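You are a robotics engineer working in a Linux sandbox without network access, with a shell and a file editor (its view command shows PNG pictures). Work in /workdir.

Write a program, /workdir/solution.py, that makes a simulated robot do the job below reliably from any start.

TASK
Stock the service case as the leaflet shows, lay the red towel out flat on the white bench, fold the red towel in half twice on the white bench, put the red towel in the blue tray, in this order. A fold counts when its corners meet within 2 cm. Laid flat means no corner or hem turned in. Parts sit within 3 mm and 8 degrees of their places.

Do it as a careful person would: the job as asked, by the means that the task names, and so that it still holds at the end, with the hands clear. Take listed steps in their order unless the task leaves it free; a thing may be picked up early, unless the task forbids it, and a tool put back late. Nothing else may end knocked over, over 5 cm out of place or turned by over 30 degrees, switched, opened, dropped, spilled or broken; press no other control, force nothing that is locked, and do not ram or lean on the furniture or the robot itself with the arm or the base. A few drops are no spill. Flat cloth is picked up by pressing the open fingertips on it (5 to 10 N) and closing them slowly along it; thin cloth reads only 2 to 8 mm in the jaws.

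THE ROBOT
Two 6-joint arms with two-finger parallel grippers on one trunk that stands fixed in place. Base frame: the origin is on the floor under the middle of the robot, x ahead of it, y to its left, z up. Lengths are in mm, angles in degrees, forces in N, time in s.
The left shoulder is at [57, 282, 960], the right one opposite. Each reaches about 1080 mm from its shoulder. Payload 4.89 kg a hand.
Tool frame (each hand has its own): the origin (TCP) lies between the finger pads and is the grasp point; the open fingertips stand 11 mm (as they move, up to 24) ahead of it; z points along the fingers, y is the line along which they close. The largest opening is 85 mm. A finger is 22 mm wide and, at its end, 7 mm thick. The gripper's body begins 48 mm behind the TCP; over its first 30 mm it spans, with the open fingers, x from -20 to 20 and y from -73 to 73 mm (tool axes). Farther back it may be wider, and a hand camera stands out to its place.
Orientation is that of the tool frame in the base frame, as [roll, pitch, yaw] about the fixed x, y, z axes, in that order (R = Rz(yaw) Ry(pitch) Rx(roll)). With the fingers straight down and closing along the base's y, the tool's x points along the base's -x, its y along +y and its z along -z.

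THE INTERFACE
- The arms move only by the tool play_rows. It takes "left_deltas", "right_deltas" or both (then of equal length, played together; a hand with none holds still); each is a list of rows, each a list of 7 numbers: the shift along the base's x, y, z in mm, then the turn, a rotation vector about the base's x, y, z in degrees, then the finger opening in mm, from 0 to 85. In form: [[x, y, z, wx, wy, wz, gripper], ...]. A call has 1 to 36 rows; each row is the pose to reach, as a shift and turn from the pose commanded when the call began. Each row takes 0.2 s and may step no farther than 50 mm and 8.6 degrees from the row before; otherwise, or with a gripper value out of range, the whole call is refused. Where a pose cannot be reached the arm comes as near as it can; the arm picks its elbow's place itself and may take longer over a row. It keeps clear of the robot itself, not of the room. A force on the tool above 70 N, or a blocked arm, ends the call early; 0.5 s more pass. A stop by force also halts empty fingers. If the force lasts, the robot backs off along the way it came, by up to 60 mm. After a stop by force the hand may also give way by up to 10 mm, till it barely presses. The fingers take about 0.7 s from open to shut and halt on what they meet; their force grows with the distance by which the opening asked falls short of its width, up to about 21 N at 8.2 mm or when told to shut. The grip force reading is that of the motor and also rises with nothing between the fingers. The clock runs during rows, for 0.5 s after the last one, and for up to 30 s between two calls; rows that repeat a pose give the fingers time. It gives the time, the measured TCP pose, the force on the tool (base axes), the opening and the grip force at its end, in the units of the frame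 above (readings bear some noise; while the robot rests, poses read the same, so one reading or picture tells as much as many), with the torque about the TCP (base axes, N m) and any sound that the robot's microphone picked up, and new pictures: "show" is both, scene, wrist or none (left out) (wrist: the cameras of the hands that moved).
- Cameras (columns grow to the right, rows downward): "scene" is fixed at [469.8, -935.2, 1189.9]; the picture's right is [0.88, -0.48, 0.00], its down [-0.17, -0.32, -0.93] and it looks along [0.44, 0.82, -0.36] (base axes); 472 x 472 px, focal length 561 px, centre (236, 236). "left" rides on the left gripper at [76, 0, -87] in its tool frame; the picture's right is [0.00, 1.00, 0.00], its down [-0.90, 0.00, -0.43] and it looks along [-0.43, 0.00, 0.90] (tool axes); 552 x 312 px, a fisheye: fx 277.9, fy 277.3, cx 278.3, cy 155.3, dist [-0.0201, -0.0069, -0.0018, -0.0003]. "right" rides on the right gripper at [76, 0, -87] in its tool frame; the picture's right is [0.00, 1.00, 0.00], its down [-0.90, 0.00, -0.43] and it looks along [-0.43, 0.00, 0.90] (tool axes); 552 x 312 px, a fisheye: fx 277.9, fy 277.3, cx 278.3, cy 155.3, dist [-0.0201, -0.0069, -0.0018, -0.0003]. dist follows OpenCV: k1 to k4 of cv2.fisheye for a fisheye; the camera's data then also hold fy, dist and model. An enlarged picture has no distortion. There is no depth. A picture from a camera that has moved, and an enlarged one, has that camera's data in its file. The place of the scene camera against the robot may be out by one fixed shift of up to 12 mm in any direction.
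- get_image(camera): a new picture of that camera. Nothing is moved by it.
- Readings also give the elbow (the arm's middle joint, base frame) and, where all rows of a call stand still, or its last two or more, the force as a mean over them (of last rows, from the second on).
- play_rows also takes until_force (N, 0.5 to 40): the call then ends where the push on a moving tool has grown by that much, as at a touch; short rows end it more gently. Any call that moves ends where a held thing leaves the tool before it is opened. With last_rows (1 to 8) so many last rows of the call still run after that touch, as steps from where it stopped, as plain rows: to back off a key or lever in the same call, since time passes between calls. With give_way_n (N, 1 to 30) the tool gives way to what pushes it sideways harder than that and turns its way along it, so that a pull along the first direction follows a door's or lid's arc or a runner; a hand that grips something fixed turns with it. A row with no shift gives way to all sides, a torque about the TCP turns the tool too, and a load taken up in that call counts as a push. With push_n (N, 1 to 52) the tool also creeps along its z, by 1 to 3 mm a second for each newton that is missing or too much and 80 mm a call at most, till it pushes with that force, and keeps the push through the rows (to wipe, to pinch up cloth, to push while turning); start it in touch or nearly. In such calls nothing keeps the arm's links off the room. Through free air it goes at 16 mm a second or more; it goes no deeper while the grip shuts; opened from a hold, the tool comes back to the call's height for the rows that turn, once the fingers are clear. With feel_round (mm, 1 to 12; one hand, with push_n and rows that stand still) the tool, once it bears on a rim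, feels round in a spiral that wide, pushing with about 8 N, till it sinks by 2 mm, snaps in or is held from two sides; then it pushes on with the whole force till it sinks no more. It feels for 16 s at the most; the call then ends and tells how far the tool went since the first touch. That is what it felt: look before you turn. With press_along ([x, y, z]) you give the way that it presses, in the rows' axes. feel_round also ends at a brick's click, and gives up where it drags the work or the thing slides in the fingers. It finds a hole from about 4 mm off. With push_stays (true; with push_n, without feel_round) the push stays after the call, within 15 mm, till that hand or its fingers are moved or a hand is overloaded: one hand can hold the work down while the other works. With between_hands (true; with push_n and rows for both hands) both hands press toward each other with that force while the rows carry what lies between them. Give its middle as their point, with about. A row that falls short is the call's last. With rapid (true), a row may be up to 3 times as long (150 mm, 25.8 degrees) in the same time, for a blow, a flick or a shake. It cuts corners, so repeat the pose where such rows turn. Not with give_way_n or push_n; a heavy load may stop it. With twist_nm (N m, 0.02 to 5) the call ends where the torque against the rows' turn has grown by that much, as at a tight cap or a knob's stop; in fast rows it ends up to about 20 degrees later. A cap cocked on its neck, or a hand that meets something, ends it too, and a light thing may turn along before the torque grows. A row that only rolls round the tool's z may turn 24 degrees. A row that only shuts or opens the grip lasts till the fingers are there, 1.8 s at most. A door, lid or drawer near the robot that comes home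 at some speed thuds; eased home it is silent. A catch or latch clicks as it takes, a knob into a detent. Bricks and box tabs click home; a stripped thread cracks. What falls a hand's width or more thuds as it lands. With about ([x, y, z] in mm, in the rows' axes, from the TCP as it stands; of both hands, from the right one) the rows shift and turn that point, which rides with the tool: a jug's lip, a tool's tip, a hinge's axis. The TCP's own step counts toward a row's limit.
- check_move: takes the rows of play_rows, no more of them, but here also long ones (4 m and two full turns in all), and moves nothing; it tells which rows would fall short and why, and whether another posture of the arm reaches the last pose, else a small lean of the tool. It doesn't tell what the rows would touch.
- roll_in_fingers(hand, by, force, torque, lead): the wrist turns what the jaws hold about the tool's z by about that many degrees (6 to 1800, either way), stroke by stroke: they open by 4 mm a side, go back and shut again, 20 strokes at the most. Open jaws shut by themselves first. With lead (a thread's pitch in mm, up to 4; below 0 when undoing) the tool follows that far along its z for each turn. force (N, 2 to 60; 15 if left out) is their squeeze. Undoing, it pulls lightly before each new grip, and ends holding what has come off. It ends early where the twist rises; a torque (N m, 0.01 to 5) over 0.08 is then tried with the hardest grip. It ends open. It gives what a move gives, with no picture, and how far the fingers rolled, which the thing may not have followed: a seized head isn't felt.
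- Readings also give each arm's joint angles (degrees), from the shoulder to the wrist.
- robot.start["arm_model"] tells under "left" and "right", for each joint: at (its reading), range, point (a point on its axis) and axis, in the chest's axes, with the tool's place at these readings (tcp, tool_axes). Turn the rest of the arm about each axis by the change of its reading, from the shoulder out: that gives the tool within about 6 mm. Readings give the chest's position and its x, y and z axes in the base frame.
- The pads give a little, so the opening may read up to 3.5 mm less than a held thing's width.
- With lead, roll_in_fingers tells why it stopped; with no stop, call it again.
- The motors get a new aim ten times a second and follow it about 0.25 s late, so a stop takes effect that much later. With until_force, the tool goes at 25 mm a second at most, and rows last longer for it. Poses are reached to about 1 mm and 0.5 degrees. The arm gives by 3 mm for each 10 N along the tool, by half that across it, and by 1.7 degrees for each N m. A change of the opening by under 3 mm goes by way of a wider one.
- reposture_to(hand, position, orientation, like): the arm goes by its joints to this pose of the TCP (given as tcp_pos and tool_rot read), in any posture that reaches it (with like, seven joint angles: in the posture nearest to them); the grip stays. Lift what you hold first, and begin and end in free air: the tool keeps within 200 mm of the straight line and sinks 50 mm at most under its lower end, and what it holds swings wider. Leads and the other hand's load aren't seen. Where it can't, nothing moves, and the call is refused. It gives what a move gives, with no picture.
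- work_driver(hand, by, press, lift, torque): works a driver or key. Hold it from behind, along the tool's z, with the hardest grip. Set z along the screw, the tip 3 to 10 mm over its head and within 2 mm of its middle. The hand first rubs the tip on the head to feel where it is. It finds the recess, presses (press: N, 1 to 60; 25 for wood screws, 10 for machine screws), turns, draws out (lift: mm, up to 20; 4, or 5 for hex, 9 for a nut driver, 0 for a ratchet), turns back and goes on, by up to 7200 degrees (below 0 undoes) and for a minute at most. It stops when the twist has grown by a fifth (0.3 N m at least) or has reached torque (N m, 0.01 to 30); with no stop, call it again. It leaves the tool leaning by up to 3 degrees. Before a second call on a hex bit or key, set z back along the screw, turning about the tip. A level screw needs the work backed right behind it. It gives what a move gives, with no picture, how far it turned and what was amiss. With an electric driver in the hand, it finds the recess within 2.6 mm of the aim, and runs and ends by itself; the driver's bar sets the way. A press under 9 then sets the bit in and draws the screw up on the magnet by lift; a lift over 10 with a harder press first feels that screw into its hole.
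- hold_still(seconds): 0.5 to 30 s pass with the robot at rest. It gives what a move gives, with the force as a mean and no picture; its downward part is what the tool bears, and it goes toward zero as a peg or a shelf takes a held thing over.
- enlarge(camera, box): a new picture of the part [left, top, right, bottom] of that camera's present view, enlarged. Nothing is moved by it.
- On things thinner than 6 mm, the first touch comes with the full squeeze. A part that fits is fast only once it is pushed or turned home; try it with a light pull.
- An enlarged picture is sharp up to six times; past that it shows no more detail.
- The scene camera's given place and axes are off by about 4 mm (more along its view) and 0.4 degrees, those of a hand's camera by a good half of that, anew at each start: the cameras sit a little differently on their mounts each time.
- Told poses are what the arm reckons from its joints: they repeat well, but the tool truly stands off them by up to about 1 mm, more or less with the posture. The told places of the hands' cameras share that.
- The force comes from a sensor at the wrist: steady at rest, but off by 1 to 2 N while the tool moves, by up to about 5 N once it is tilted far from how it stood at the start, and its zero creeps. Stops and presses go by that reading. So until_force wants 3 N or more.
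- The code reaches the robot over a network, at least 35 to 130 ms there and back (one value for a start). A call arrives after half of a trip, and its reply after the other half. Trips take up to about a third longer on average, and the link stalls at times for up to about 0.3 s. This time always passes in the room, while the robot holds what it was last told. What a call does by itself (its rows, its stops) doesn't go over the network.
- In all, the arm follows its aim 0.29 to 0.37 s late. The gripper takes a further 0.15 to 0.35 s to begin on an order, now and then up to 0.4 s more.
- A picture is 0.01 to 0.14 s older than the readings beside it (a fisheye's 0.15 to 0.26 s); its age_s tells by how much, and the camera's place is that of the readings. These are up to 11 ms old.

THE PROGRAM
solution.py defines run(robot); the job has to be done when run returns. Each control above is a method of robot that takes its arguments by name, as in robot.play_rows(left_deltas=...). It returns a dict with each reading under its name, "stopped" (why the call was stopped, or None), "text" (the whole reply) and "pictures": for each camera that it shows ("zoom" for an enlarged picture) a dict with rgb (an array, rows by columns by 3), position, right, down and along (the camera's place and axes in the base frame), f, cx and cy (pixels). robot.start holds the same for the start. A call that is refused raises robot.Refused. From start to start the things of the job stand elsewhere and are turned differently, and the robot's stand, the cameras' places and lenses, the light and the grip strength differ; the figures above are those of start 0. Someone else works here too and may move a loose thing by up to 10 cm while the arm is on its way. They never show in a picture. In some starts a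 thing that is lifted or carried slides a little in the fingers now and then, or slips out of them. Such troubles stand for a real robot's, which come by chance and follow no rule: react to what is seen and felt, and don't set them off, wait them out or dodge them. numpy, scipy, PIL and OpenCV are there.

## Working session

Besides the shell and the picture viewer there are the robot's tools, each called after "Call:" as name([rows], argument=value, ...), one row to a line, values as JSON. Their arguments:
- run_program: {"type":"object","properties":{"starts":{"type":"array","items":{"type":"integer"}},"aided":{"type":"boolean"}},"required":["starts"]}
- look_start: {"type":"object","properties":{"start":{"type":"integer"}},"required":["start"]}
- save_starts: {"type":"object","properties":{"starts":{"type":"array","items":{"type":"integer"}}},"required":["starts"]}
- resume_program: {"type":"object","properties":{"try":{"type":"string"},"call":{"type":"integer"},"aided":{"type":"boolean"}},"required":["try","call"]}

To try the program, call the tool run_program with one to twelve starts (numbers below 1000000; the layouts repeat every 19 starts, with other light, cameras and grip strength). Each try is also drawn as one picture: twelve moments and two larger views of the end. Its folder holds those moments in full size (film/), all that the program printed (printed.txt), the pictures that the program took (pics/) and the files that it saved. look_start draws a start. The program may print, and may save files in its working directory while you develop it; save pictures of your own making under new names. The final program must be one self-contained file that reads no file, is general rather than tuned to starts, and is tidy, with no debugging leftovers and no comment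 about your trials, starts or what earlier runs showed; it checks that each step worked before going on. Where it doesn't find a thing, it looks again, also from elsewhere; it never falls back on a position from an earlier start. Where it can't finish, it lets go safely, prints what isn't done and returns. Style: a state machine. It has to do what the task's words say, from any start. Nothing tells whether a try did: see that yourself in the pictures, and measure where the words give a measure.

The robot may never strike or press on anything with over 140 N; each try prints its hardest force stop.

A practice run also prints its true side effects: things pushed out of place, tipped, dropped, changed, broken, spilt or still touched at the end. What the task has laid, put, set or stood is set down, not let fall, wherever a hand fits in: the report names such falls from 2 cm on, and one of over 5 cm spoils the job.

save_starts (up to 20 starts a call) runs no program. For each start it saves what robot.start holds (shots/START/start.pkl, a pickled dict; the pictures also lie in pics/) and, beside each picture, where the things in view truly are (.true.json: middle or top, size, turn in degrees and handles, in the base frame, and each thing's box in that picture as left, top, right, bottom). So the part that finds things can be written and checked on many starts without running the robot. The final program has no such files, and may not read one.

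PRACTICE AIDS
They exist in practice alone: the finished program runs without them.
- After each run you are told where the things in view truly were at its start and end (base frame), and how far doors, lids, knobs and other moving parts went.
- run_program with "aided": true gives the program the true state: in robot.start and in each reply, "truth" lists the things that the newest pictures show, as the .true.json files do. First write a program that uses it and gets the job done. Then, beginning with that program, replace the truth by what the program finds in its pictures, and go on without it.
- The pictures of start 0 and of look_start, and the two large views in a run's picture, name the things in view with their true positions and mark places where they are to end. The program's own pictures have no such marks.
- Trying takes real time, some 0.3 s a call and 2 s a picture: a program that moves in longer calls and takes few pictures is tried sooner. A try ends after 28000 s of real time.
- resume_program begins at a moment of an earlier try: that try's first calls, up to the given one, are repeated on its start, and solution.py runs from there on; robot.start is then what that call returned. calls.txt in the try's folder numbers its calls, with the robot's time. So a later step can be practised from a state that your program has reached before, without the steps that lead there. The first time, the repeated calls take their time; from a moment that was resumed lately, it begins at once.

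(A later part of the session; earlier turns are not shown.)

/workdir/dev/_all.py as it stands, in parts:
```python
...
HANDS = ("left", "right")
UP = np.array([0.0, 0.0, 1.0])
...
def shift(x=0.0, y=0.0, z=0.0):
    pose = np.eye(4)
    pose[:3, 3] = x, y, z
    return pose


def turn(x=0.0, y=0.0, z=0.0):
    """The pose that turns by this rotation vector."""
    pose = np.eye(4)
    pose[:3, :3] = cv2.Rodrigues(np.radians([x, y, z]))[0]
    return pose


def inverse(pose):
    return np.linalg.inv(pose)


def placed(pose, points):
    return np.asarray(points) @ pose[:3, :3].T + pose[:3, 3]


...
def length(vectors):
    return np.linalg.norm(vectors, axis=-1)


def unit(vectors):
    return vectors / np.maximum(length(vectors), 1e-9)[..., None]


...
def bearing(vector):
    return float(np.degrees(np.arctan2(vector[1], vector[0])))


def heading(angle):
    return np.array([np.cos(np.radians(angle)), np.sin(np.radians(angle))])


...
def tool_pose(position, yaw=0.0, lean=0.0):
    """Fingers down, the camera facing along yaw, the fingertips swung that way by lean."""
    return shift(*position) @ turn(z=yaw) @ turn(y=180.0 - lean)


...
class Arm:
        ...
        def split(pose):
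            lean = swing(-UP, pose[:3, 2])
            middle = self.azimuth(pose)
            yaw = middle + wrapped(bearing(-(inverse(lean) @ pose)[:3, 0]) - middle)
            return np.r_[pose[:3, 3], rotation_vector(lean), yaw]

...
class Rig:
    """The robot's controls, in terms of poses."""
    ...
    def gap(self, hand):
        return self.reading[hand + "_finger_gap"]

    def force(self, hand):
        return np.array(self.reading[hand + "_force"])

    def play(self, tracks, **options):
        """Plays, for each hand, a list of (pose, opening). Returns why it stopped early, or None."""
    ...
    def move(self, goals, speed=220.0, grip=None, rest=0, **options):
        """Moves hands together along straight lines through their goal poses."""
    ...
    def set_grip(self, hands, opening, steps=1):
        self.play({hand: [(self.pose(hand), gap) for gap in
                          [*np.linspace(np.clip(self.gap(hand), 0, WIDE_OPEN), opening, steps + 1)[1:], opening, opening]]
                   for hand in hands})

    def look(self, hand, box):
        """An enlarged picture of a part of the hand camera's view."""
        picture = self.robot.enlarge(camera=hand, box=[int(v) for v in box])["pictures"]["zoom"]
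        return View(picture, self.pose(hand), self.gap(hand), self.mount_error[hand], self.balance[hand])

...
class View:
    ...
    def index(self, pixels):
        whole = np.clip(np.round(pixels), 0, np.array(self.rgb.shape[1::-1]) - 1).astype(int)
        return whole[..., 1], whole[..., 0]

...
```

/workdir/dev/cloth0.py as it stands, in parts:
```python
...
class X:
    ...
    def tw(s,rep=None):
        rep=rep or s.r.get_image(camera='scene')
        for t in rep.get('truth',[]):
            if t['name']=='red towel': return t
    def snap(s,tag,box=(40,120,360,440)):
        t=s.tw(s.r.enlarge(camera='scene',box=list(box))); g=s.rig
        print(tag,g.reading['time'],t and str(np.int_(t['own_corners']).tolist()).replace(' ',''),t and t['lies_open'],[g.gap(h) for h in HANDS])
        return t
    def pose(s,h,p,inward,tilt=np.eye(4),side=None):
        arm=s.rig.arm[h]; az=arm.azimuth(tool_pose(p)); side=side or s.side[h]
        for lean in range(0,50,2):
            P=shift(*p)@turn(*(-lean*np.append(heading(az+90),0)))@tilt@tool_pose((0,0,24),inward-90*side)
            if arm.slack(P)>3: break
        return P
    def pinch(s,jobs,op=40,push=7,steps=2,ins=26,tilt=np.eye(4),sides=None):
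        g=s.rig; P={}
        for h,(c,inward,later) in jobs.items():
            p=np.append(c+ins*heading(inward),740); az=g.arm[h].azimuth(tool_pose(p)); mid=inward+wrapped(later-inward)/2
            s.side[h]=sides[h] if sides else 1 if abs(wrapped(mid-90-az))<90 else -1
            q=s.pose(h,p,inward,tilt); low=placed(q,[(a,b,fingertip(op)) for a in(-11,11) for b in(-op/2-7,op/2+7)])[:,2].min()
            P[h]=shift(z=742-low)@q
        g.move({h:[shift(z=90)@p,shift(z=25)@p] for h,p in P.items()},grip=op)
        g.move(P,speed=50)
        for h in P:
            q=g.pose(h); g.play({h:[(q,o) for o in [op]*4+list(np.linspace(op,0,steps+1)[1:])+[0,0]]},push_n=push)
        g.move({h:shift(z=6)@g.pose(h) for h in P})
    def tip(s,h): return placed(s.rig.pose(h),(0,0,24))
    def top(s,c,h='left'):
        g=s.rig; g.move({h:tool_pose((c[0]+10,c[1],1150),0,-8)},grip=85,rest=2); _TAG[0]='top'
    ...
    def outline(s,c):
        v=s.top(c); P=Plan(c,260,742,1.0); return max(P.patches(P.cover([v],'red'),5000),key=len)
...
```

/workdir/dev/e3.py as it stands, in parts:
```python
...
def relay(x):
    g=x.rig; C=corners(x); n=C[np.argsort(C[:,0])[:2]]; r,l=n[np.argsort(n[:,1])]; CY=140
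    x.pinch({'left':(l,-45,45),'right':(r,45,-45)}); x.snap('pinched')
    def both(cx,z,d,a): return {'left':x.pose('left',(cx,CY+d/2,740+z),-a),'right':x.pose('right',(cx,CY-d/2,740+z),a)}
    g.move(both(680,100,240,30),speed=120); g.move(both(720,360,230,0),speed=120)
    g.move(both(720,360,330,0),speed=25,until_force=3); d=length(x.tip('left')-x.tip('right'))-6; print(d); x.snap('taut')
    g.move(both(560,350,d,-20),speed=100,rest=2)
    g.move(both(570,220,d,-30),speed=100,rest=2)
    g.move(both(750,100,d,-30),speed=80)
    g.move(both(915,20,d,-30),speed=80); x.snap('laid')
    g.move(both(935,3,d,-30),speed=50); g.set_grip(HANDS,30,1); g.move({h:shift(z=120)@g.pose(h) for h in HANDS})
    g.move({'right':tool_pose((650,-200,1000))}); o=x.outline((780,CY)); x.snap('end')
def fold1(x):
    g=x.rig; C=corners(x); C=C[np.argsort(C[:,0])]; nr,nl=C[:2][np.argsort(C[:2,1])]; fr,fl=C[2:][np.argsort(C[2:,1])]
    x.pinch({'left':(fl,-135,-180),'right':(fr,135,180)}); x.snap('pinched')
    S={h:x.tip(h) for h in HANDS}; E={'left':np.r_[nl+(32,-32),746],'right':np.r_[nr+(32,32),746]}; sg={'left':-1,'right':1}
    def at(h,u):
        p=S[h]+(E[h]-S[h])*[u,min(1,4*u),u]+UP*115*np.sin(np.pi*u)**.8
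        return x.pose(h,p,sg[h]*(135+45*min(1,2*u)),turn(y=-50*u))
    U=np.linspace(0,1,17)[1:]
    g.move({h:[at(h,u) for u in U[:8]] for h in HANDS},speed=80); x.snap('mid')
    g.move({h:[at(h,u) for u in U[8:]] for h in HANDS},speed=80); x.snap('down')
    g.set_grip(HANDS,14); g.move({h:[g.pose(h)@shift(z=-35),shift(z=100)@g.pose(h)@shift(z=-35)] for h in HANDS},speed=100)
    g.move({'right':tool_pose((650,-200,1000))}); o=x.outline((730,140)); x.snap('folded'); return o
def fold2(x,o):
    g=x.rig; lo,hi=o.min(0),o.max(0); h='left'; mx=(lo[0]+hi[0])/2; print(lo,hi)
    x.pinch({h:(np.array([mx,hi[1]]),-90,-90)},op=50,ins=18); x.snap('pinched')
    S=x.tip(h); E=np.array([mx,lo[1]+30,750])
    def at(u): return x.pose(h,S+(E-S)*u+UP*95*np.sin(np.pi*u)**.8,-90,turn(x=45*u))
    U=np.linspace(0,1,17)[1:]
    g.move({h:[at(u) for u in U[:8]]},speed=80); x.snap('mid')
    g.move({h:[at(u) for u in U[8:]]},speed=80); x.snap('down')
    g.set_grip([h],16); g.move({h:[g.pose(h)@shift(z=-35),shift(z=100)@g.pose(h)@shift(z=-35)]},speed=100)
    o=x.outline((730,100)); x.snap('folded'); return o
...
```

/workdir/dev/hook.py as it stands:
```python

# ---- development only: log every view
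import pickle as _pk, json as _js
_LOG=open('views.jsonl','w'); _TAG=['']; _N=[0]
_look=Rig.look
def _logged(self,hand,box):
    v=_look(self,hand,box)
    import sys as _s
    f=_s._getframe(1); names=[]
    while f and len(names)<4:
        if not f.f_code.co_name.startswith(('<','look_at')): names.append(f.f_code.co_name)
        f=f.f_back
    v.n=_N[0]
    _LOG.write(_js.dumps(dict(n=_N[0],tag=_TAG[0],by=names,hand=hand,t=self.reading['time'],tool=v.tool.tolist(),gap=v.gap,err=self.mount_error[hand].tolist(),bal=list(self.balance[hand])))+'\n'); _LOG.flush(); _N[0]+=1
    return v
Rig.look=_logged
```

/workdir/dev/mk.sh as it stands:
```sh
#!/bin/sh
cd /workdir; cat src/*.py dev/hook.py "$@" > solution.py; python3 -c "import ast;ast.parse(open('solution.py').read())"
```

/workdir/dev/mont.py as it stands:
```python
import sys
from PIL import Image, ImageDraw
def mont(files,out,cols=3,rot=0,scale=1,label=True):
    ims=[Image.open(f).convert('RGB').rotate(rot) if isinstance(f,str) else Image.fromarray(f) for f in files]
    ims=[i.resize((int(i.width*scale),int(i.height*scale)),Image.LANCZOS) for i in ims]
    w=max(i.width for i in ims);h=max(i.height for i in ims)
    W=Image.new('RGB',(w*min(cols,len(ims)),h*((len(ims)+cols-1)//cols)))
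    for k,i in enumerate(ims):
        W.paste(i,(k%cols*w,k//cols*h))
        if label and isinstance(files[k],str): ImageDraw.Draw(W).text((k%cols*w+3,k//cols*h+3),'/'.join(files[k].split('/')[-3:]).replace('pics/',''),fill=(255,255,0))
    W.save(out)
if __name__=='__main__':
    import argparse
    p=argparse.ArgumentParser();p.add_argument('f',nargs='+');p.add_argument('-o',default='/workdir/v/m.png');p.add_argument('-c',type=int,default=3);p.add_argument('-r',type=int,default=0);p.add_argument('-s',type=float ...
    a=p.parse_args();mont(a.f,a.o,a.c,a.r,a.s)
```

View /workdir/v/m.png

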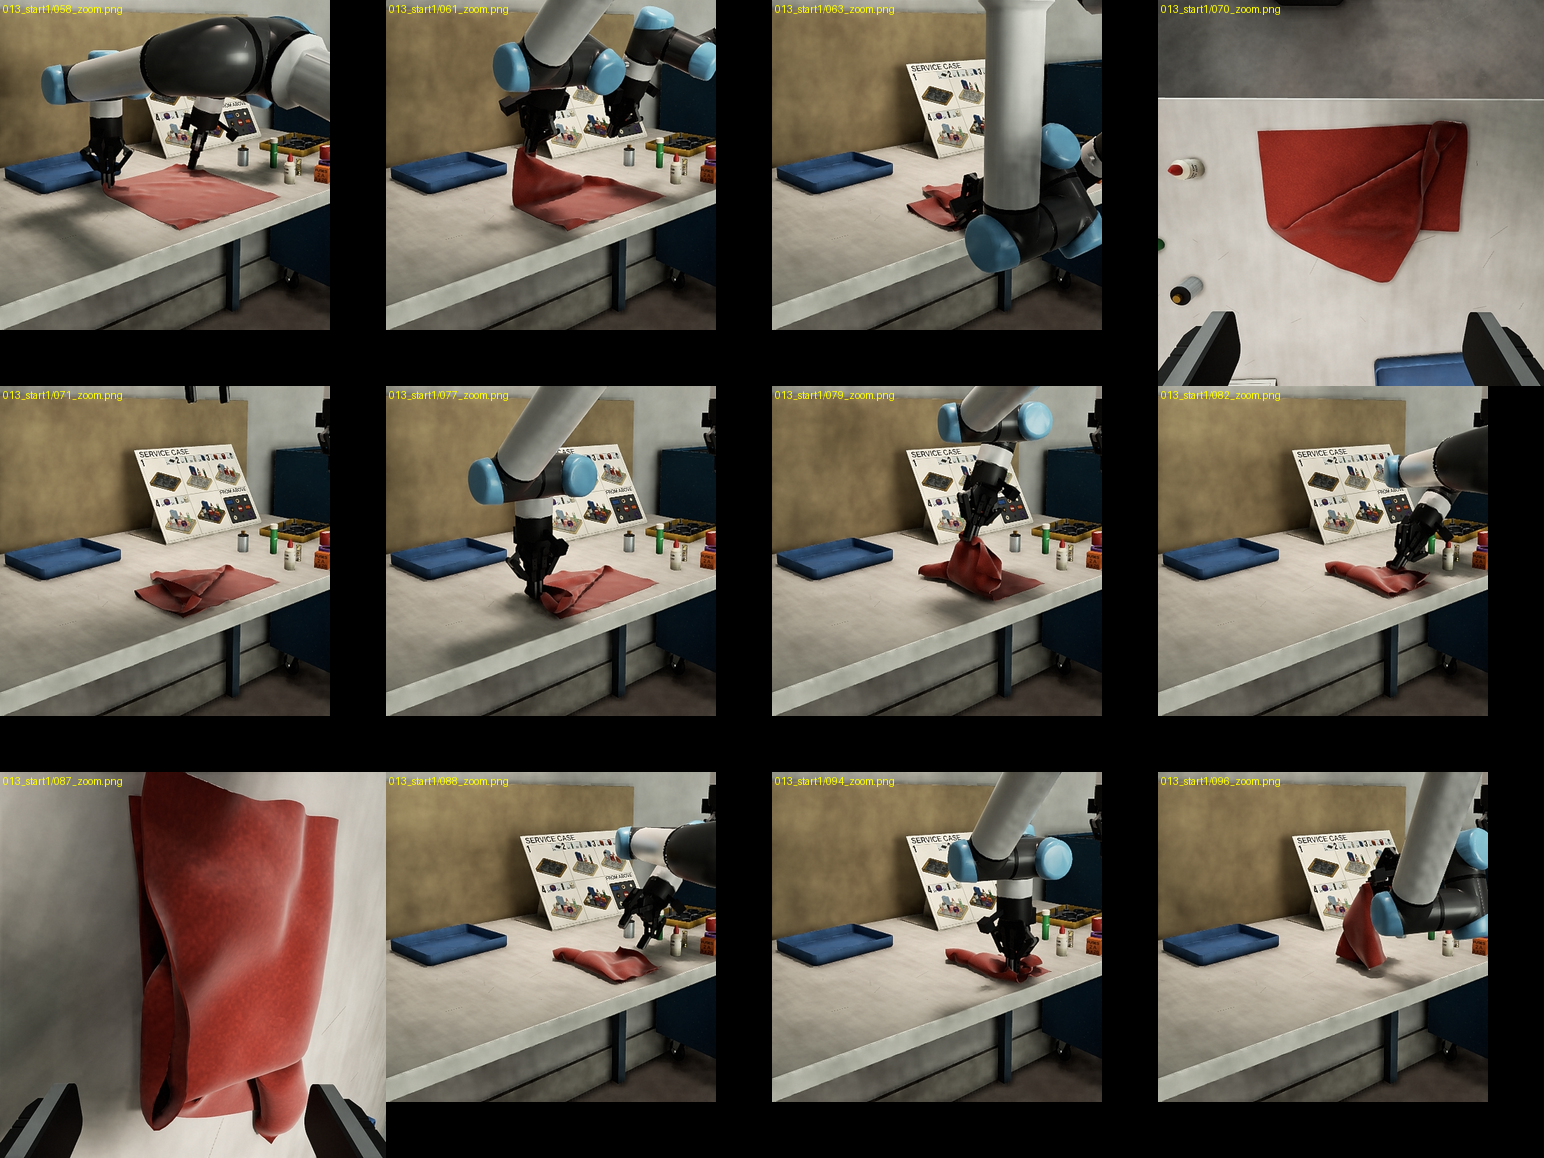

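```bash
cd /workdir && python3 - <<'E'
s=open('dev/cloth0.py').read()
s=s.replace("""            P=shift(*p)@turn(*(-lean*np.append(heading(az+90),0)))@tilt@tool_pose((0,0,24),inward-90*side)
""","""            ax=heading(az+90)
            if strict: ax=heading(inward)*np.sign(heading(inward)@ax)
            P=shift(*p)@turn(*(-lean*np.append(ax,0)))@tilt@tool_pose((0,0,24),inward-90*side)
""").replace("side=None):\n        arm","side=None,strict=False):\n        arm").replace("q=s.pose(h,p,inward,tilt);","q=s.pose(h,p,inward,turn(*(-1.5*np.append(heading(inward+90),0))),strict=True);")
s=s.replace("        g.move({h:shift(z=6)@g.pose(h) for h in P})\n","        g.move({h:shift(z=6)@g.pose(h) for h in P})\n        assert all(g.gap(h)>.6 for h in P),'missed'\n")
open('dev/cloth0.py','w').write(s)
open('dev/hook.py','a').write('''
_play=Rig.play
def _checked(self,tracks,**o):
    r=_play(self,tracks,**o)
    if not o and (r or any(length((self.pose(h)-t[-1][0])[:3,3])>8 for h,t in tracks.items())):
        print('SHORT',self.reading['time'],self.reading['text'].split('chest axes')[-1].split('\\n',1)[-1][:260])
    return r
Rig.play=_checked
''')
E
dev/mk.sh dev/resume.py dev/cloth0.py dev/e3.py
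```

```text
(no output)
```

Call:
resume_program(try="011_start1", call=34, aided=true)

```text
start 1: the program ran to its end; ended at 180 s after 39 calls; force stops 0; side effects: shop towel is still touched; picture: runs/014_start1/film.png
truly, at the start (base frame, mm): service case middle [914.0, -401.0, 756.0], turned 98.0 degrees; belt carton middle [660.0, -487.0, 775.0], turned -102.0 degrees; rod oil bottle middle [696.0, -93.0, 778.0], turned 159.0 degrees; swab tube middle [813.0, -169.0, 781.0], turned -68.0 degrees; spare feed motor middle [883.0, -123.0, 769.0], turned -146.0 degrees; grease pot middle [774.0, -358.0, 758.0], turned -99.0 degrees; fuse carton middle [648.0, -161.0, 760.0], turned 15.0 degrees; flanged idler middle [754.0, -468.0, 749.0], turned -153.0 degrees; idler spring middle [725.0, -166.0, 761.0], turned 46.0 degrees; small tape roll middle [713.0, -272.0, 749.0], turned 177.0 degrees; red towel middle [751.0, 323.0, 760.0], its own corners [[713.0, 338.0, 741.0], [693.0, 201.0, 742.0], [776.0, 234.0, 776.0], [816.0, 439.0, 741.0]], 34% lying open; white bench top [945.0, 50.0, 740.0], turned -90.0 degrees; blue tray top [1107.0, 302.0, 744.0], turned -85.0 degrees; spring stand middle [655.0, -375.0, 749.0], turned 0.0 degrees
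truly, at the end (base frame, mm): service case middle [914.0, -401.0, 756.0], turned 98.0 degrees; belt carton middle [660.0, -487.0, 775.0], turned -102.0 degrees; rod oil bottle middle [694.0, -93.0, 778.0], turned 161.0 degrees; swab tube middle [813.0, -169.0, 781.0], turned -68.0 degrees; spare feed motor middle [883.0, -123.0, 769.0], turned -146.0 degrees; grease pot middle [774.0, -358.0, 758.0], turned -99.0 degrees; fuse carton middle [648.0, -161.0, 760.0], turned 15.0 degrees; flanged idler middle [754.0, -468.0, 749.0], turned -153.0 degrees; idler spring middle [725.0, -166.0, 761.0], turned 46.0 degrees; small tape roll middle [713.0, -272.0, 749.0], turned 177.0 degrees; red towel middle [744.0, 85.0, 828.0], its own corners [[706.0, 56.0, 871.0], [717.0, 43.0, 746.0], [861.0, 132.0, 741.0], [764.0, 111.0, 911.0]], 16% lying open; white bench top [945.0, 50.0, 740.0], turned -90.0 degrees; blue tray top [1107.0, 302.0, 744.0], turned -85.0 degrees; spring stand middle [655.0, -375.0, 749.0], turned 0.0 degrees
pinched 119.2 [[619,4,741],[943,4,741],[969,278,741],[629,298,741]] 0.98 [1.3, 2.8]
mid 123.5 [[618,4,741],[810,35,842],[941,188,741],[629,298,741]] 0.7 [0.0, 2.4]
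down 127.8 [[609,3,741],[669,40,743],[874,134,741],[629,298,741]] 0.56 [0.0, 2.4]
folded 142.3 [[603,3,741],[672,40,743],[872,133,741],[627,298,741]] 0.57 [85.3, 14.0]
[604. -13.] [869. 297.]
pinched 151.6 [[605,21,741],[675,58,743],[874,141,741],[642,314,741]] 0.55 [2.0, 14.0]
mid 155.7 [[605,21,741],[675,58,743],[874,143,741],[725,167,783]] 0.33 [2.0, 14.0]
down 159.8 [[605,21,741],[676,57,743],[873,142,741],[705,89,765]] 0.29 [2.0, 14.0]
SHORT 162.6 : [[1.0, 0.0, 0.0], [0.0, 1.0, 0.0], [0.0, 0.0, 1.0]]
SHORT 164.2 : [[1.0, 0.0, 0.0], [0.0, 1.0, 0.0], [0.0, 0.0, 1.0]]
folded 164.2 [[604,20,741],[676,55,743],[876,140,741],[704,100,758]] 0.3 [86.0, 14.0]
[616.   4.] [889. 211.]
pinched 176.9 [[589,33,741],[659,54,743],[853,146,741],[681,103,755]] 0.27 [2.8, 14.0]
lifted 180.2 [[706,57,871],[717,43,746],[861,132,741],[764,111,911]] 0.16 [2.8, 14.0]
```

```bash
cd /workdir && python3 dev/mont.py $(ls runs/014_start1/pics/*zoom.png | tail -12) -c 4 -s 0.7
```

```text
(no output)
```

View /workdir/v/m.png

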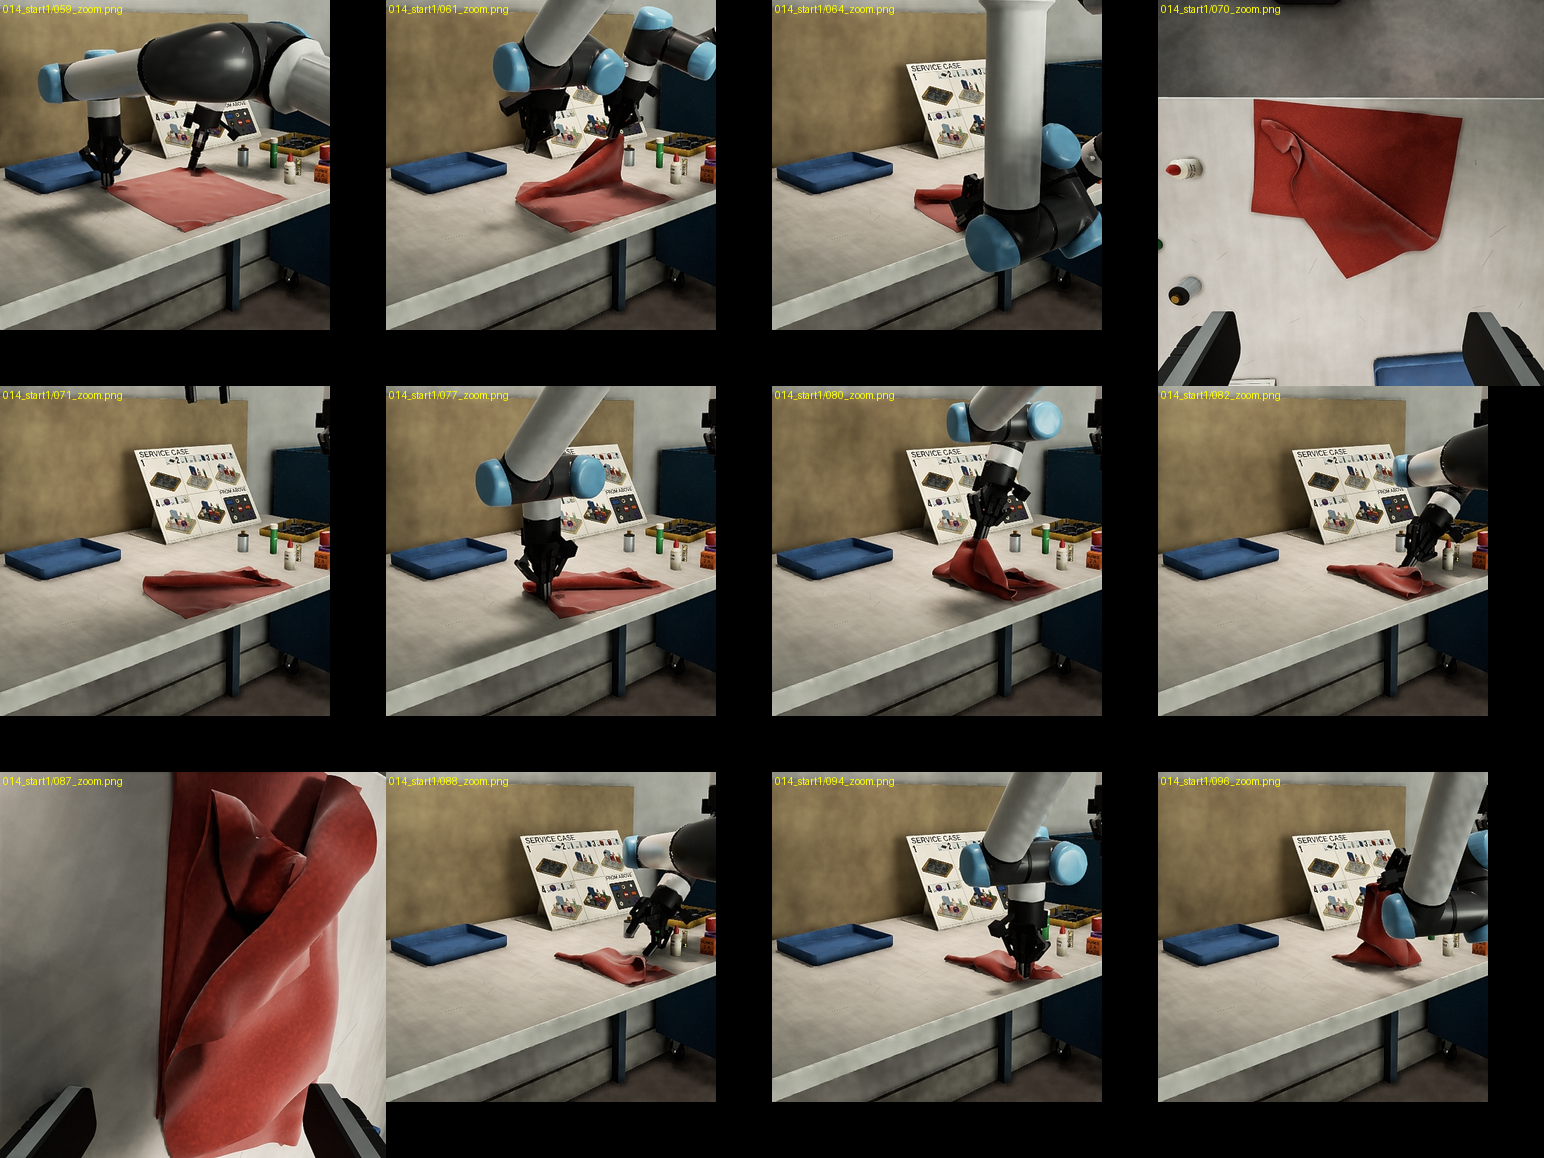

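```bash
cd /workdir && python3 - <<'E'
s=open('dev/cloth0.py').read()
s=s.replace("g.play({h:[(q,o) for o in [op]*4+list(np.linspace(op,0,steps+1)[1:])+[0,0]]},push_n=push)","u=heading(jobs[h][1]); g.play({h:[(shift(*(u*(op-o)/2))@q,o) for o in [op]*4+list(np.linspace(op,0,steps+1)[1:])+[0,0]]},push_n=push)")
s=s.replace("        assert all(g.gap(h)>.6 for h in P),'missed'\n","")
open('dev/cloth0.py','w').write(s)
s=open('dev/hook.py').read()
s=s.replace("self.reading['text'].split('chest axes')[-1].split('\\n',1)[-1][:260]","[l for l in self.reading['text'].split('\\n') if len(l.split(':')[0])>20 and 'joints allow' not in l],r")
open('dev/hook.py','w').write(s)
E
cat > dev/e4.py <<'E'
def run(robot):
    x=X(robot); g=x.rig; log=open('log.txt','w')
    for op,ins,push,steps in [(44,30,7,10),(44,18,7,10),(56,36,7,12),(56,22,7,12),(44,30,10,6),(36,14,7,8)]:
      out=[]
      for idx,H in ((2,'left'),(3,'left'),(0,'right'),(1,'right')):
        C=np.array(x.tw()['own_corners'])[:,:2]; A=C[idx]; a=bearing(unit(C[idx-1]-A)+unit(C[(idx+1)%4]-A)); t0=g.reading['time']
        x.pinch({H:(A,a,a)},op,push,steps,ins); gap=g.gap(H); P=g.pose(H)
        t=x.tw(robot.enlarge(camera=H,box=[198,130,358,290])); A1=placed(inverse(P),t['own_corners'][idx])*[1,x.side[H],1]
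        P=shift(z=-5)@P; g.play({H:[(shift(*(-heading(a)*o/2))@P,o) for o in [0,*np.linspace(0,op,7),op,op]]}); g.move({H:shift(z=40)@g.pose(H)})
        out.append('%.1f %s %s'%(gap,np.int_(A1),np.int_((np.array(x.tw()['own_corners'][idx])-np.r_[A,741])@turn(z=a)[:3,:3])))
      print(op,ins,push,steps,round(g.reading['time']-t0),' | '.join(out))
E
dev/mk.sh dev/resume.py dev/cloth0.py dev/e4.py
```

```text
(no output)
```

Call:
resume_program(try="011_start1", call=34, aided=true)

```text
start 1: the program ran to its end; ended at 439 s after 217 calls; force stops 0; side effects: none; picture: runs/015_start1/film.png
truly, at the start (base frame, mm): service case middle [914.0, -401.0, 756.0], turned 98.0 degrees; belt carton middle [660.0, -487.0, 775.0], turned -102.0 degrees; rod oil bottle middle [696.0, -93.0, 778.0], turned 159.0 degrees; swab tube middle [813.0, -169.0, 781.0], turned -68.0 degrees; spare feed motor middle [883.0, -123.0, 769.0], turned -146.0 degrees; grease pot middle [774.0, -358.0, 758.0], turned -99.0 degrees; fuse carton middle [648.0, -161.0, 760.0], turned 15.0 degrees; flanged idler middle [754.0, -468.0, 749.0], turned -153.0 degrees; idler spring middle [725.0, -166.0, 761.0], turned 46.0 degrees; small tape roll middle [713.0, -272.0, 749.0], turned 177.0 degrees; red towel middle [751.0, 323.0, 760.0], its own corners [[713.0, 338.0, 741.0], [693.0, 201.0, 742.0], [776.0, 234.0, 776.0], [816.0, 439.0, 741.0]], 34% lying open; white bench top [945.0, 50.0, 740.0], turned -90.0 degrees; blue tray top [1107.0, 302.0, 744.0], turned -85.0 degrees; spring stand middle [655.0, -375.0, 749.0], turned 0.0 degrees
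truly, at the end (base frame, mm): service case middle [914.0, -401.0, 756.0], turned 98.0 degrees; belt carton middle [660.0, -487.0, 775.0], turned -102.0 degrees; rod oil bottle middle [696.0, -93.0, 778.0], turned 159.0 degrees; swab tube middle [813.0, -169.0, 781.0], turned -68.0 degrees; spare feed motor middle [883.0, -123.0, 769.0], turned -146.0 degrees; grease pot middle [774.0, -358.0, 758.0], turned -99.0 degrees; fuse carton middle [648.0, -161.0, 760.0], turned 15.0 degrees; flanged idler middle [754.0, -468.0, 749.0], turned -153.0 degrees; idler spring middle [725.0, -166.0, 761.0], turned 46.0 degrees; small tape roll middle [713.0, -272.0, 749.0], turned 177.0 degrees; red towel middle [792.0, 140.0, 742.0], its own corners [[621.0, -6.0, 749.0], [922.0, 46.0, 741.0], [963.0, 284.0, 741.0], [643.0, 252.0, 741.0]], 96% lying open; white bench top [945.0, 50.0, 740.0], turned -90.0 degrees; blue tray top [1107.0, 302.0, 744.0], turned -85.0 degrees; blue tray middle [1107.0, 302.0, 755.0], turned -85.0 degrees; case leaflet middle [1168.0, -205.0, 873.0], turned -88.0 degrees
44 30 7 10 14 2.0 [ -8 -11  24] [-6  4  0] | 3.2 [ 0 -9 26] [ 4 -1  0] | 2.4 [-1 -7 26] [-2 -1  0] | 2.4 [  6 -19  25] [-4  0  0]
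44 18 7 10 14 2.8 [ 2  0 21] [ 2 -2  0] | 2.8 [-1  0 22] [32  2  0] | 2.4 [ 0  0 22] [ 7 -1  0] | 2.8 [-3 -1 29] [13 -4  2]
56 36 7 12 15 2.8 [ 0 -3 25] [6 3 0] | 2.4 [  0 -14  26] [ 5 -1  0] | 2.4 [  1 -12  26] [1 1 0] | 2.8 [  2 -15  26] [ 1 -1  0]
56 22 7 12 15 2.4 [ 0  0 23] [27  8  0] | 2.8 [ 1  4 27] [14  0  0] | 2.4 [-2  0 12] [ 8 -6  1] | 2.4 [  3 -16  26] [-14  -4   9]
44 30 10 6 14 2.0 [ -9 -25  21] [-25  -8   0] | 2.0 [  2 -21  24] [-9 -2  0] | 0.0 [-13 -13  25] [-20  -2   0] | 2.4 [ 0 -6 26] [29 -2  0]
36 14 7 8 15 2.4 [ 3  0 23] [-2 -1  0] | 2.0 [ 4  5 26] [ 2 -4  0] | 2.0 [-8  0  6] [-4  0  9] | 3.2 [ 0 -1 26] [26 -2  0]
```

```bash
cd /workdir && python3 - <<'E'
s=open('dev/cloth0.py').read()
a=s.index("        for h in P:\n            q=g.pose(h); u="); b=s.index("        g.move({h:shift(z=6)")
s=s[:a]+"        g.play({h:[(shift(*(heading(jobs[h][1])*(op-o)/2))@g.pose(h),o) for o in [op]*4+list(np.linspace(op,0,steps+1)[1:])+[0,0]] for h in P},push_n=push); print([g.force(h) for h in P])\n"+s[b:]
s=s.replace("op=40,push=7,steps=2,ins=26","op=48,push=6,steps=11,ins=32")
s=s.replace("    def tip(s,h)","""    def letgo(s,hands,op=30,back=45):
        g=s.rig; g.play({h:[(g.pose(h)@shift(y=-s.side[h]*o/2),o) for o in [0,*np.linspace(0,op,4),op,op]] for h in hands})
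        g.move({h:[g.pose(h)@shift(z=-back),shift(z=100)@g.pose(h)@shift(z=-back)] for h in hands},speed=100)
    def tip(s,h)""")
open('dev/cloth0.py','w').write(s)
s=open('dev/e3.py').read()
s=s.replace("nl+(32,-32)","nl+(42,-40)").replace("nr+(32,32)","nr+(42,40)").replace("(650,-200,1000)","(600,-400,1000)")
s=s.replace("sg[h]*(135+45*min(1,2*u))","sg[h]*(135+55*u)")
s=s.replace("g.set_grip(HANDS,14); g.move({h:[g.pose(h)@shift(z=-35),shift(z=100)@g.pose(h)@shift(z=-35)] for h in HANDS},speed=100)","x.letgo(HANDS)")
s=s.replace("g.set_grip([h],16); g.move({h:[g.pose(h)@shift(z=-35),shift(z=100)@g.pose(h)@shift(z=-35)]},speed=100)","x.letgo([h])")
s=s.replace("op=50,ins=18","op=50,ins=21").replace("lo[1]+30","lo[1]+46")
open('dev/e3.py','w').write(s)
E
dev/mk.sh dev/resume.py dev/cloth0.py dev/e3.py
```

```text
(no output)
```

Call:
resume_program(try="011_start1", call=34, aided=true)

```text
start 1: the program ran to its end; ended at 170 s after 38 calls; force stops 0; side effects: shop towel is still touched; picture: runs/016_start1/film.png
truly, at the start (base frame, mm): service case middle [914.0, -401.0, 756.0], turned 98.0 degrees; belt carton middle [660.0, -487.0, 775.0], turned -102.0 degrees; rod oil bottle middle [696.0, -93.0, 778.0], turned 159.0 degrees; swab tube middle [813.0, -169.0, 781.0], turned -68.0 degrees; spare feed motor middle [883.0, -123.0, 769.0], turned -146.0 degrees; grease pot middle [774.0, -358.0, 758.0], turned -99.0 degrees; fuse carton middle [648.0, -161.0, 760.0], turned 15.0 degrees; flanged idler middle [754.0, -468.0, 749.0], turned -153.0 degrees; idler spring middle [725.0, -166.0, 761.0], turned 46.0 degrees; small tape roll middle [713.0, -272.0, 749.0], turned 177.0 degrees; red towel middle [751.0, 323.0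, 760.0], its own corners [[713.0, 338.0, 741.0], [693.0, 201.0, 742.0], [776.0, 234.0, 776.0], [816.0, 439.0, 741.0]], 34% lying open; white bench top [945.0, 50.0, 740.0], turned -90.0 degrees; blue tray top [1107.0, 302.0, 744.0], turned -85.0 degrees; spring stand middle [655.0, -375.0, 749.0], turned 0.0 degrees
truly, at the end (base frame, mm): service case middle [914.0, -401.0, 756.0], turned 98.0 degrees; belt carton middle [660.0, -487.0, 775.0], turned -102.0 degrees; rod oil bottle middle [696.0, -94.0, 778.0], turned 159.0 degrees; swab tube middle [813.0, -169.0, 781.0], turned -68.0 degrees; spare feed motor middle [883.0, -123.0, 769.0], turned -146.0 degrees; grease pot middle [774.0, -358.0, 758.0], turned -99.0 degrees; fuse carton middle [648.0, -161.0, 760.0], turned 15.0 degrees; flanged idler middle [754.0, -468.0, 749.0], turned -153.0 degrees; idler spring middle [725.0, -166.0, 761.0], turned 46.0 degrees; small tape roll middle [713.0, -272.0, 749.0], turned 177.0 degrees; red towel middle [734.0, 76.0, 806.0], its own corners [[656.0, 33.0, 750.0], [704.0, 83.0, 753.0], [703.0, 39.0, 741.0], [697.0, 52.0, 948.0]], 11% lying open; white bench top [945.0, 50.0, 740.0], turned -90.0 degrees; blue tray top [1107.0, 302.0, 744.0], turned -85.0 degrees; spring stand middle [655.0, -375.0, 749.0], turned 0.0 degrees
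[array([1.6, 1.2, 6. ]), array([ 1. , -2.3,  5.8])]
pinched 107.3 [[615,4,741],[928,18,741],[933,247,741],[623,298,741]] 0.93 [2.8, 3.2]
mid 111.6 [[615,4,741],[805,40,846],[798,263,858],[622,298,741]] 0.55 [2.8, 3.2]
down 115.8 [[616,4,741],[681,48,753],[665,262,746],[626,296,741]] 0.46 [2.8, 3.2]
folded 131.0 [[614,5,741],[694,37,743],[690,275,744],[626,297,741]] 0.47 [85.3, 29.5]
[615.  -6.] [789. 298.]
[array([0.1, 1.6, 5. ])]
pinched 140.4 [[614,5,741],[694,37,743],[694,254,759],[643,288,741]] 0.43 [5.6, 29.5]
mid 144.1 [[614,5,741],[694,37,743],[694,142,856],[681,175,817]] 0.28 [5.2, 29.5]
down 147.8 [[614,5,741],[695,36,743],[694,32,761],[658,81,767]] 0.24 [5.6, 29.5]
folded 154.9 [[614,4,741],[696,36,743],[698,12,759],[644,53,793]] 0.24 [85.3, 29.5]
[615.  -5.] [787. 151.]
[array([-1.6, -0.3,  6.6])]
pinched 166.5 [[617,12,741],[699,35,743],[695,3,758],[676,59,791]] 0.23 [2.8, 29.5]
lifted 169.7 [[655,33,750],[704,83,753],[703,39,742],[697,52,948]] 0.11 [2.8, 29.5]
```

```bash
cd /workdir && python3 dev/mont.py $(ls runs/016_start1/pics/*zoom.png | tail -12) -c 4 -s 0.7
```

```text
(no output)
```

View /workdir/v/m.png

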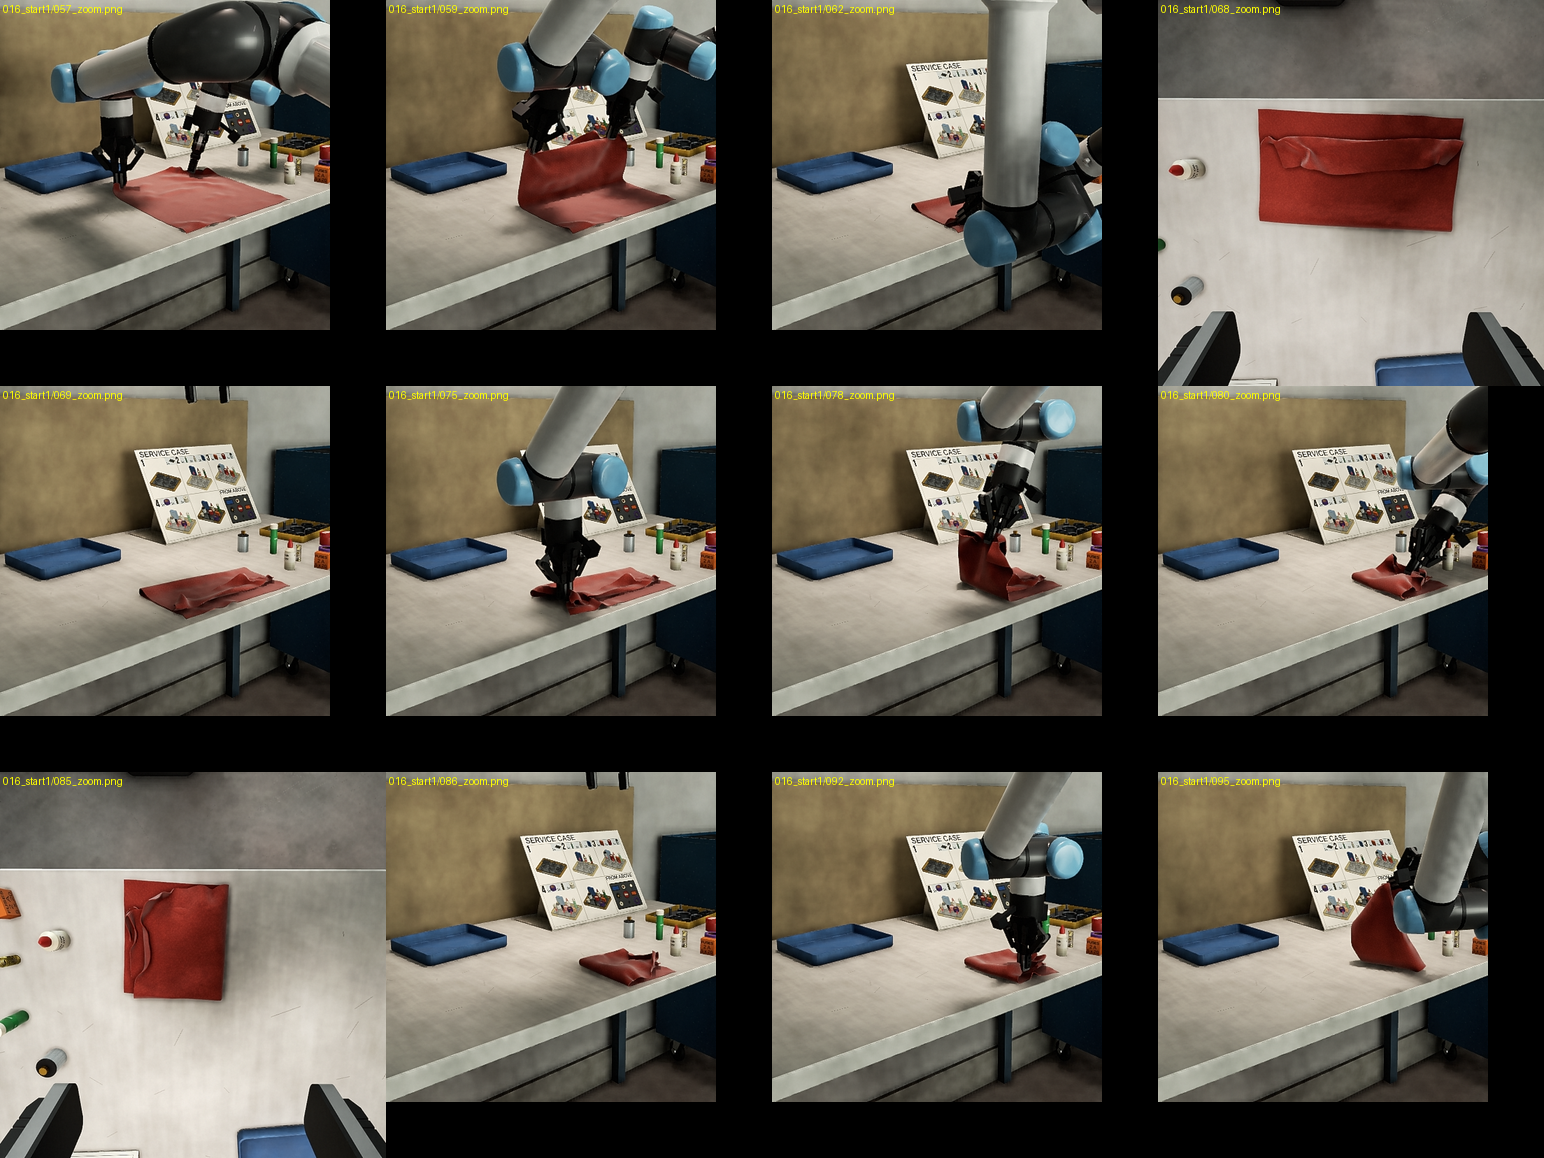

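```bash
cd /workdir && cat > dev/e5.py <<'E'
def corners(x): return np.array(x.tw()['own_corners'])[:,:2]
def fold1(x,kind):
    g=x.rig; C=corners(x); C=C[np.argsort(C[:,0])]; nr,nl=C[:2][np.argsort(C[:2,1])]; fr,fl=C[2:][np.argsort(C[2:,1])]; sg={'left':-1,'right':1}
    if kind=='B':
        x.pinch({'left':(fl,-135,-180),'right':(fr,135,180)},op=36,ins=14,steps=8); e=(20,22); yaw=lambda u:135+60*u
    else:
        x.pinch({'left':(fl-(5,0),-90,-90),'right':(fr-(5,0),90,90)},op=40,ins=26,steps=9); e=(6,46); yaw=lambda u:90
    x.snap('pinched')
    S={h:x.tip(h) for h in HANDS}; z=748 if kind=='B' else 757; E={'left':np.r_[nl+(e[0],-e[1]),z],'right':np.r_[nr+e,z]}
    def at(h,u):
        p=S[h]+(E[h]-S[h])*u+UP*125*np.sin(np.pi*u)**.8
        return x.pose(h,p,sg[h]*yaw(u),turn(y=-65*u))
    U=np.linspace(0,1,17)[1:]
    g.move({h:[at(h,u) for u in U[:8]] for h in HANDS},speed=80); x.snap('mid')
    g.move({h:[at(h,u) for u in U[8:]] for h in HANDS},speed=80); g.look('left',[178,112,378,312])
    x.letgo(HANDS,30 if kind=='B' else 40)
    g.move({'right':tool_pose((600,-400,1000))}); o=x.outline((730,140)); x.snap('folded'); return o
def run(robot):
    fold1(X(robot),KIND)
E
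echo "KIND='B'" > /tmp/k.py; dev/mk.sh dev/resume.py dev/cloth0.py dev/e5.py /tmp/k.py
```

```text
(no output)
```

Call:
resume_program(try="011_start1", call=34, aided=true)

```text
start 1: the program ran to its end; ended at 133 s after 18 calls; force stops 0; side effects: none; picture: runs/017_start1/film.png
truly, at the start (base frame, mm): service case middle [914.0, -401.0, 756.0], turned 98.0 degrees; belt carton middle [660.0, -487.0, 775.0], turned -102.0 degrees; rod oil bottle middle [696.0, -93.0, 778.0], turned 159.0 degrees; swab tube middle [813.0, -169.0, 781.0], turned -68.0 degrees; spare feed motor middle [883.0, -123.0, 769.0], turned -146.0 degrees; grease pot middle [774.0, -358.0, 758.0], turned -99.0 degrees; fuse carton middle [648.0, -161.0, 760.0], turned 15.0 degrees; flanged idler middle [754.0, -468.0, 749.0], turned -153.0 degrees; idler spring middle [725.0, -166.0, 761.0], turned 46.0 degrees; small tape roll middle [713.0, -272.0, 749.0], turned 177.0 degrees; red towel middle [751.0, 323.0, 760.0], its own corners [[713.0, 338.0, 741.0], [693.0, 201.0, 742.0], [776.0, 234.0, 776.0], [816.0, 439.0, 741.0]], 34% lying open; white bench top [945.0, 50.0, 740.0], turned -90.0 degrees; blue tray top [1107.0, 302.0, 744.0], turned -85.0 degrees; spring stand middle [655.0, -375.0, 749.0], turned 0.0 degrees
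truly, at the end (base frame, mm): service case middle [914.0, -401.0, 756.0], turned 98.0 degrees; belt carton middle [660.0, -487.0, 775.0], turned -102.0 degrees; rod oil bottle middle [696.0, -93.0, 778.0], turned 159.0 degrees; swab tube middle [813.0, -169.0, 781.0], turned -68.0 degrees; spare feed motor middle [883.0, -123.0, 769.0], turned -146.0 degrees; grease pot middle [774.0, -358.0, 758.0], turned -99.0 degrees; fuse carton middle [648.0, -161.0, 760.0], turned 15.0 degrees; flanged idler middle [754.0, -468.0, 749.0], turned -153.0 degrees; idler spring middle [725.0, -166.0, 761.0], turned 46.0 degrees; small tape roll middle [713.0, -272.0, 749.0], turned 177.0 degrees; red towel middle [693.0, 153.0, 744.0], its own corners [[602.0, 12.0, 741.0], [626.0, 34.0, 761.0], [623.0, 276.0, 767.0], [622.0, 305.0, 741.0]], 47% lying open; white bench top [945.0, 50.0, 740.0], turned -90.0 degrees; blue tray top [1107.0, 302.0, 744.0], turned -85.0 degrees; spring stand middle [655.0, -375.0, 749.0], turned 0.0 degrees
[array([1.3, 1.5, 5.2]), array([ 0.4, -2.5,  6.7])]
pinched 106.8 [[611,10,741],[933,27,742],[952,257,754],[621,304,741]] 0.97 [1.5, 3.2]
mid 111.3 [[605,11,741],[783,29,870],[789,265,882],[625,304,741]] 0.54 [1.5, 3.2]
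folded 132.6 [[602,12,741],[626,34,761],[623,276,767],[622,305,741]] 0.47 [85.3, 30.4]
```

```bash
cd /workdir && echo "KIND='C'" > /tmp/k.py; dev/mk.sh dev/resume.py dev/cloth0.py dev/e5.py /tmp/k.py
```

```text
(no output)
```

Call:
resume_program(try="011_start1", call=34, aided=true)

```text
start 1: the program ran to its end; ended at 127 s after 17 calls; force stops 0; side effects: none; picture: runs/018_start1/film.png
truly, at the start (base frame, mm): service case middle [914.0, -401.0, 756.0], turned 98.0 degrees; belt carton middle [660.0, -487.0, 775.0], turned -102.0 degrees; rod oil bottle middle [696.0, -93.0, 778.0], turned 159.0 degrees; swab tube middle [813.0, -169.0, 781.0], turned -68.0 degrees; spare feed motor middle [883.0, -123.0, 769.0], turned -146.0 degrees; grease pot middle [774.0, -358.0, 758.0], turned -99.0 degrees; fuse carton middle [648.0, -161.0, 760.0], turned 15.0 degrees; flanged idler middle [754.0, -468.0, 749.0], turned -153.0 degrees; idler spring middle [725.0, -166.0, 761.0], turned 46.0 degrees; small tape roll middle [713.0, -272.0, 749.0], turned 177.0 degrees; red towel middle [751.0, 323.0, 760.0], its own corners [[713.0, 338.0, 741.0], [693.0, 201.0, 742.0], [776.0, 234.0, 776.0], [816.0, 439.0, 741.0]], 34% lying open; white bench top [945.0, 50.0, 740.0], turned -90.0 degrees; blue tray top [1107.0, 302.0, 744.0], turned -85.0 degrees; spring stand middle [655.0, -375.0, 749.0], turned 0.0 degrees
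truly, at the end (base frame, mm): service case middle [914.0, -401.0, 756.0], turned 98.0 degrees; belt carton middle [660.0, -487.0, 775.0], turned -102.0 degrees; rod oil bottle middle [696.0, -93.0, 778.0], turned 159.0 degrees; swab tube middle [813.0, -169.0, 781.0], turned -68.0 degrees; spare feed motor middle [883.0, -123.0, 769.0], turned -146.0 degrees; grease pot middle [774.0, -358.0, 758.0], turned -99.0 degrees; fuse carton middle [648.0, -161.0, 760.0], turned 15.0 degrees; flanged idler middle [754.0, -468.0, 749.0], turned -153.0 degrees; idler spring middle [725.0, -166.0, 761.0], turned 46.0 degrees; small tape roll middle [713.0, -272.0, 749.0], turned 177.0 degrees; red towel middle [793.0, 147.0, 742.0], its own corners [[613.0, 8.0, 741.0], [960.0, 10.0, 741.0], [974.0, 248.0, 741.0], [626.0, 304.0, 741.0]], 93% lying open; white bench top [945.0, 50.0, 740.0], turned -90.0 degrees; blue tray top [1107.0, 302.0, 744.0], turned -85.0 degrees; spring stand middle [655.0, -375.0, 749.0], turned 0.0 degrees
[array([0.8, 2.1, 6. ]), array([-0.5, -2.1,  6.2])]
pinched 107.0 [[614,8,741],[961,35,741],[974,248,741],[626,304,741]] 0.91 [0.8, 0.0]
mid 111.5 [[613,8,741],[960,10,741],[974,248,741],[626,304,741]] 0.93 [0.4, 0.0]
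folded 126.7 [[613,8,741],[960,10,741],[974,248,741],[626,304,741]] 0.93 [84.8, 40.0]
```

```bash
cd /workdir && python3 dev/mont.py $(ls runs/017_start1/pics/*zoom.png | tail -4) $(ls runs/018_start1/pics/*zoom.png | tail -4) -c 4 -s 0.7
```

```text
(no output)
```

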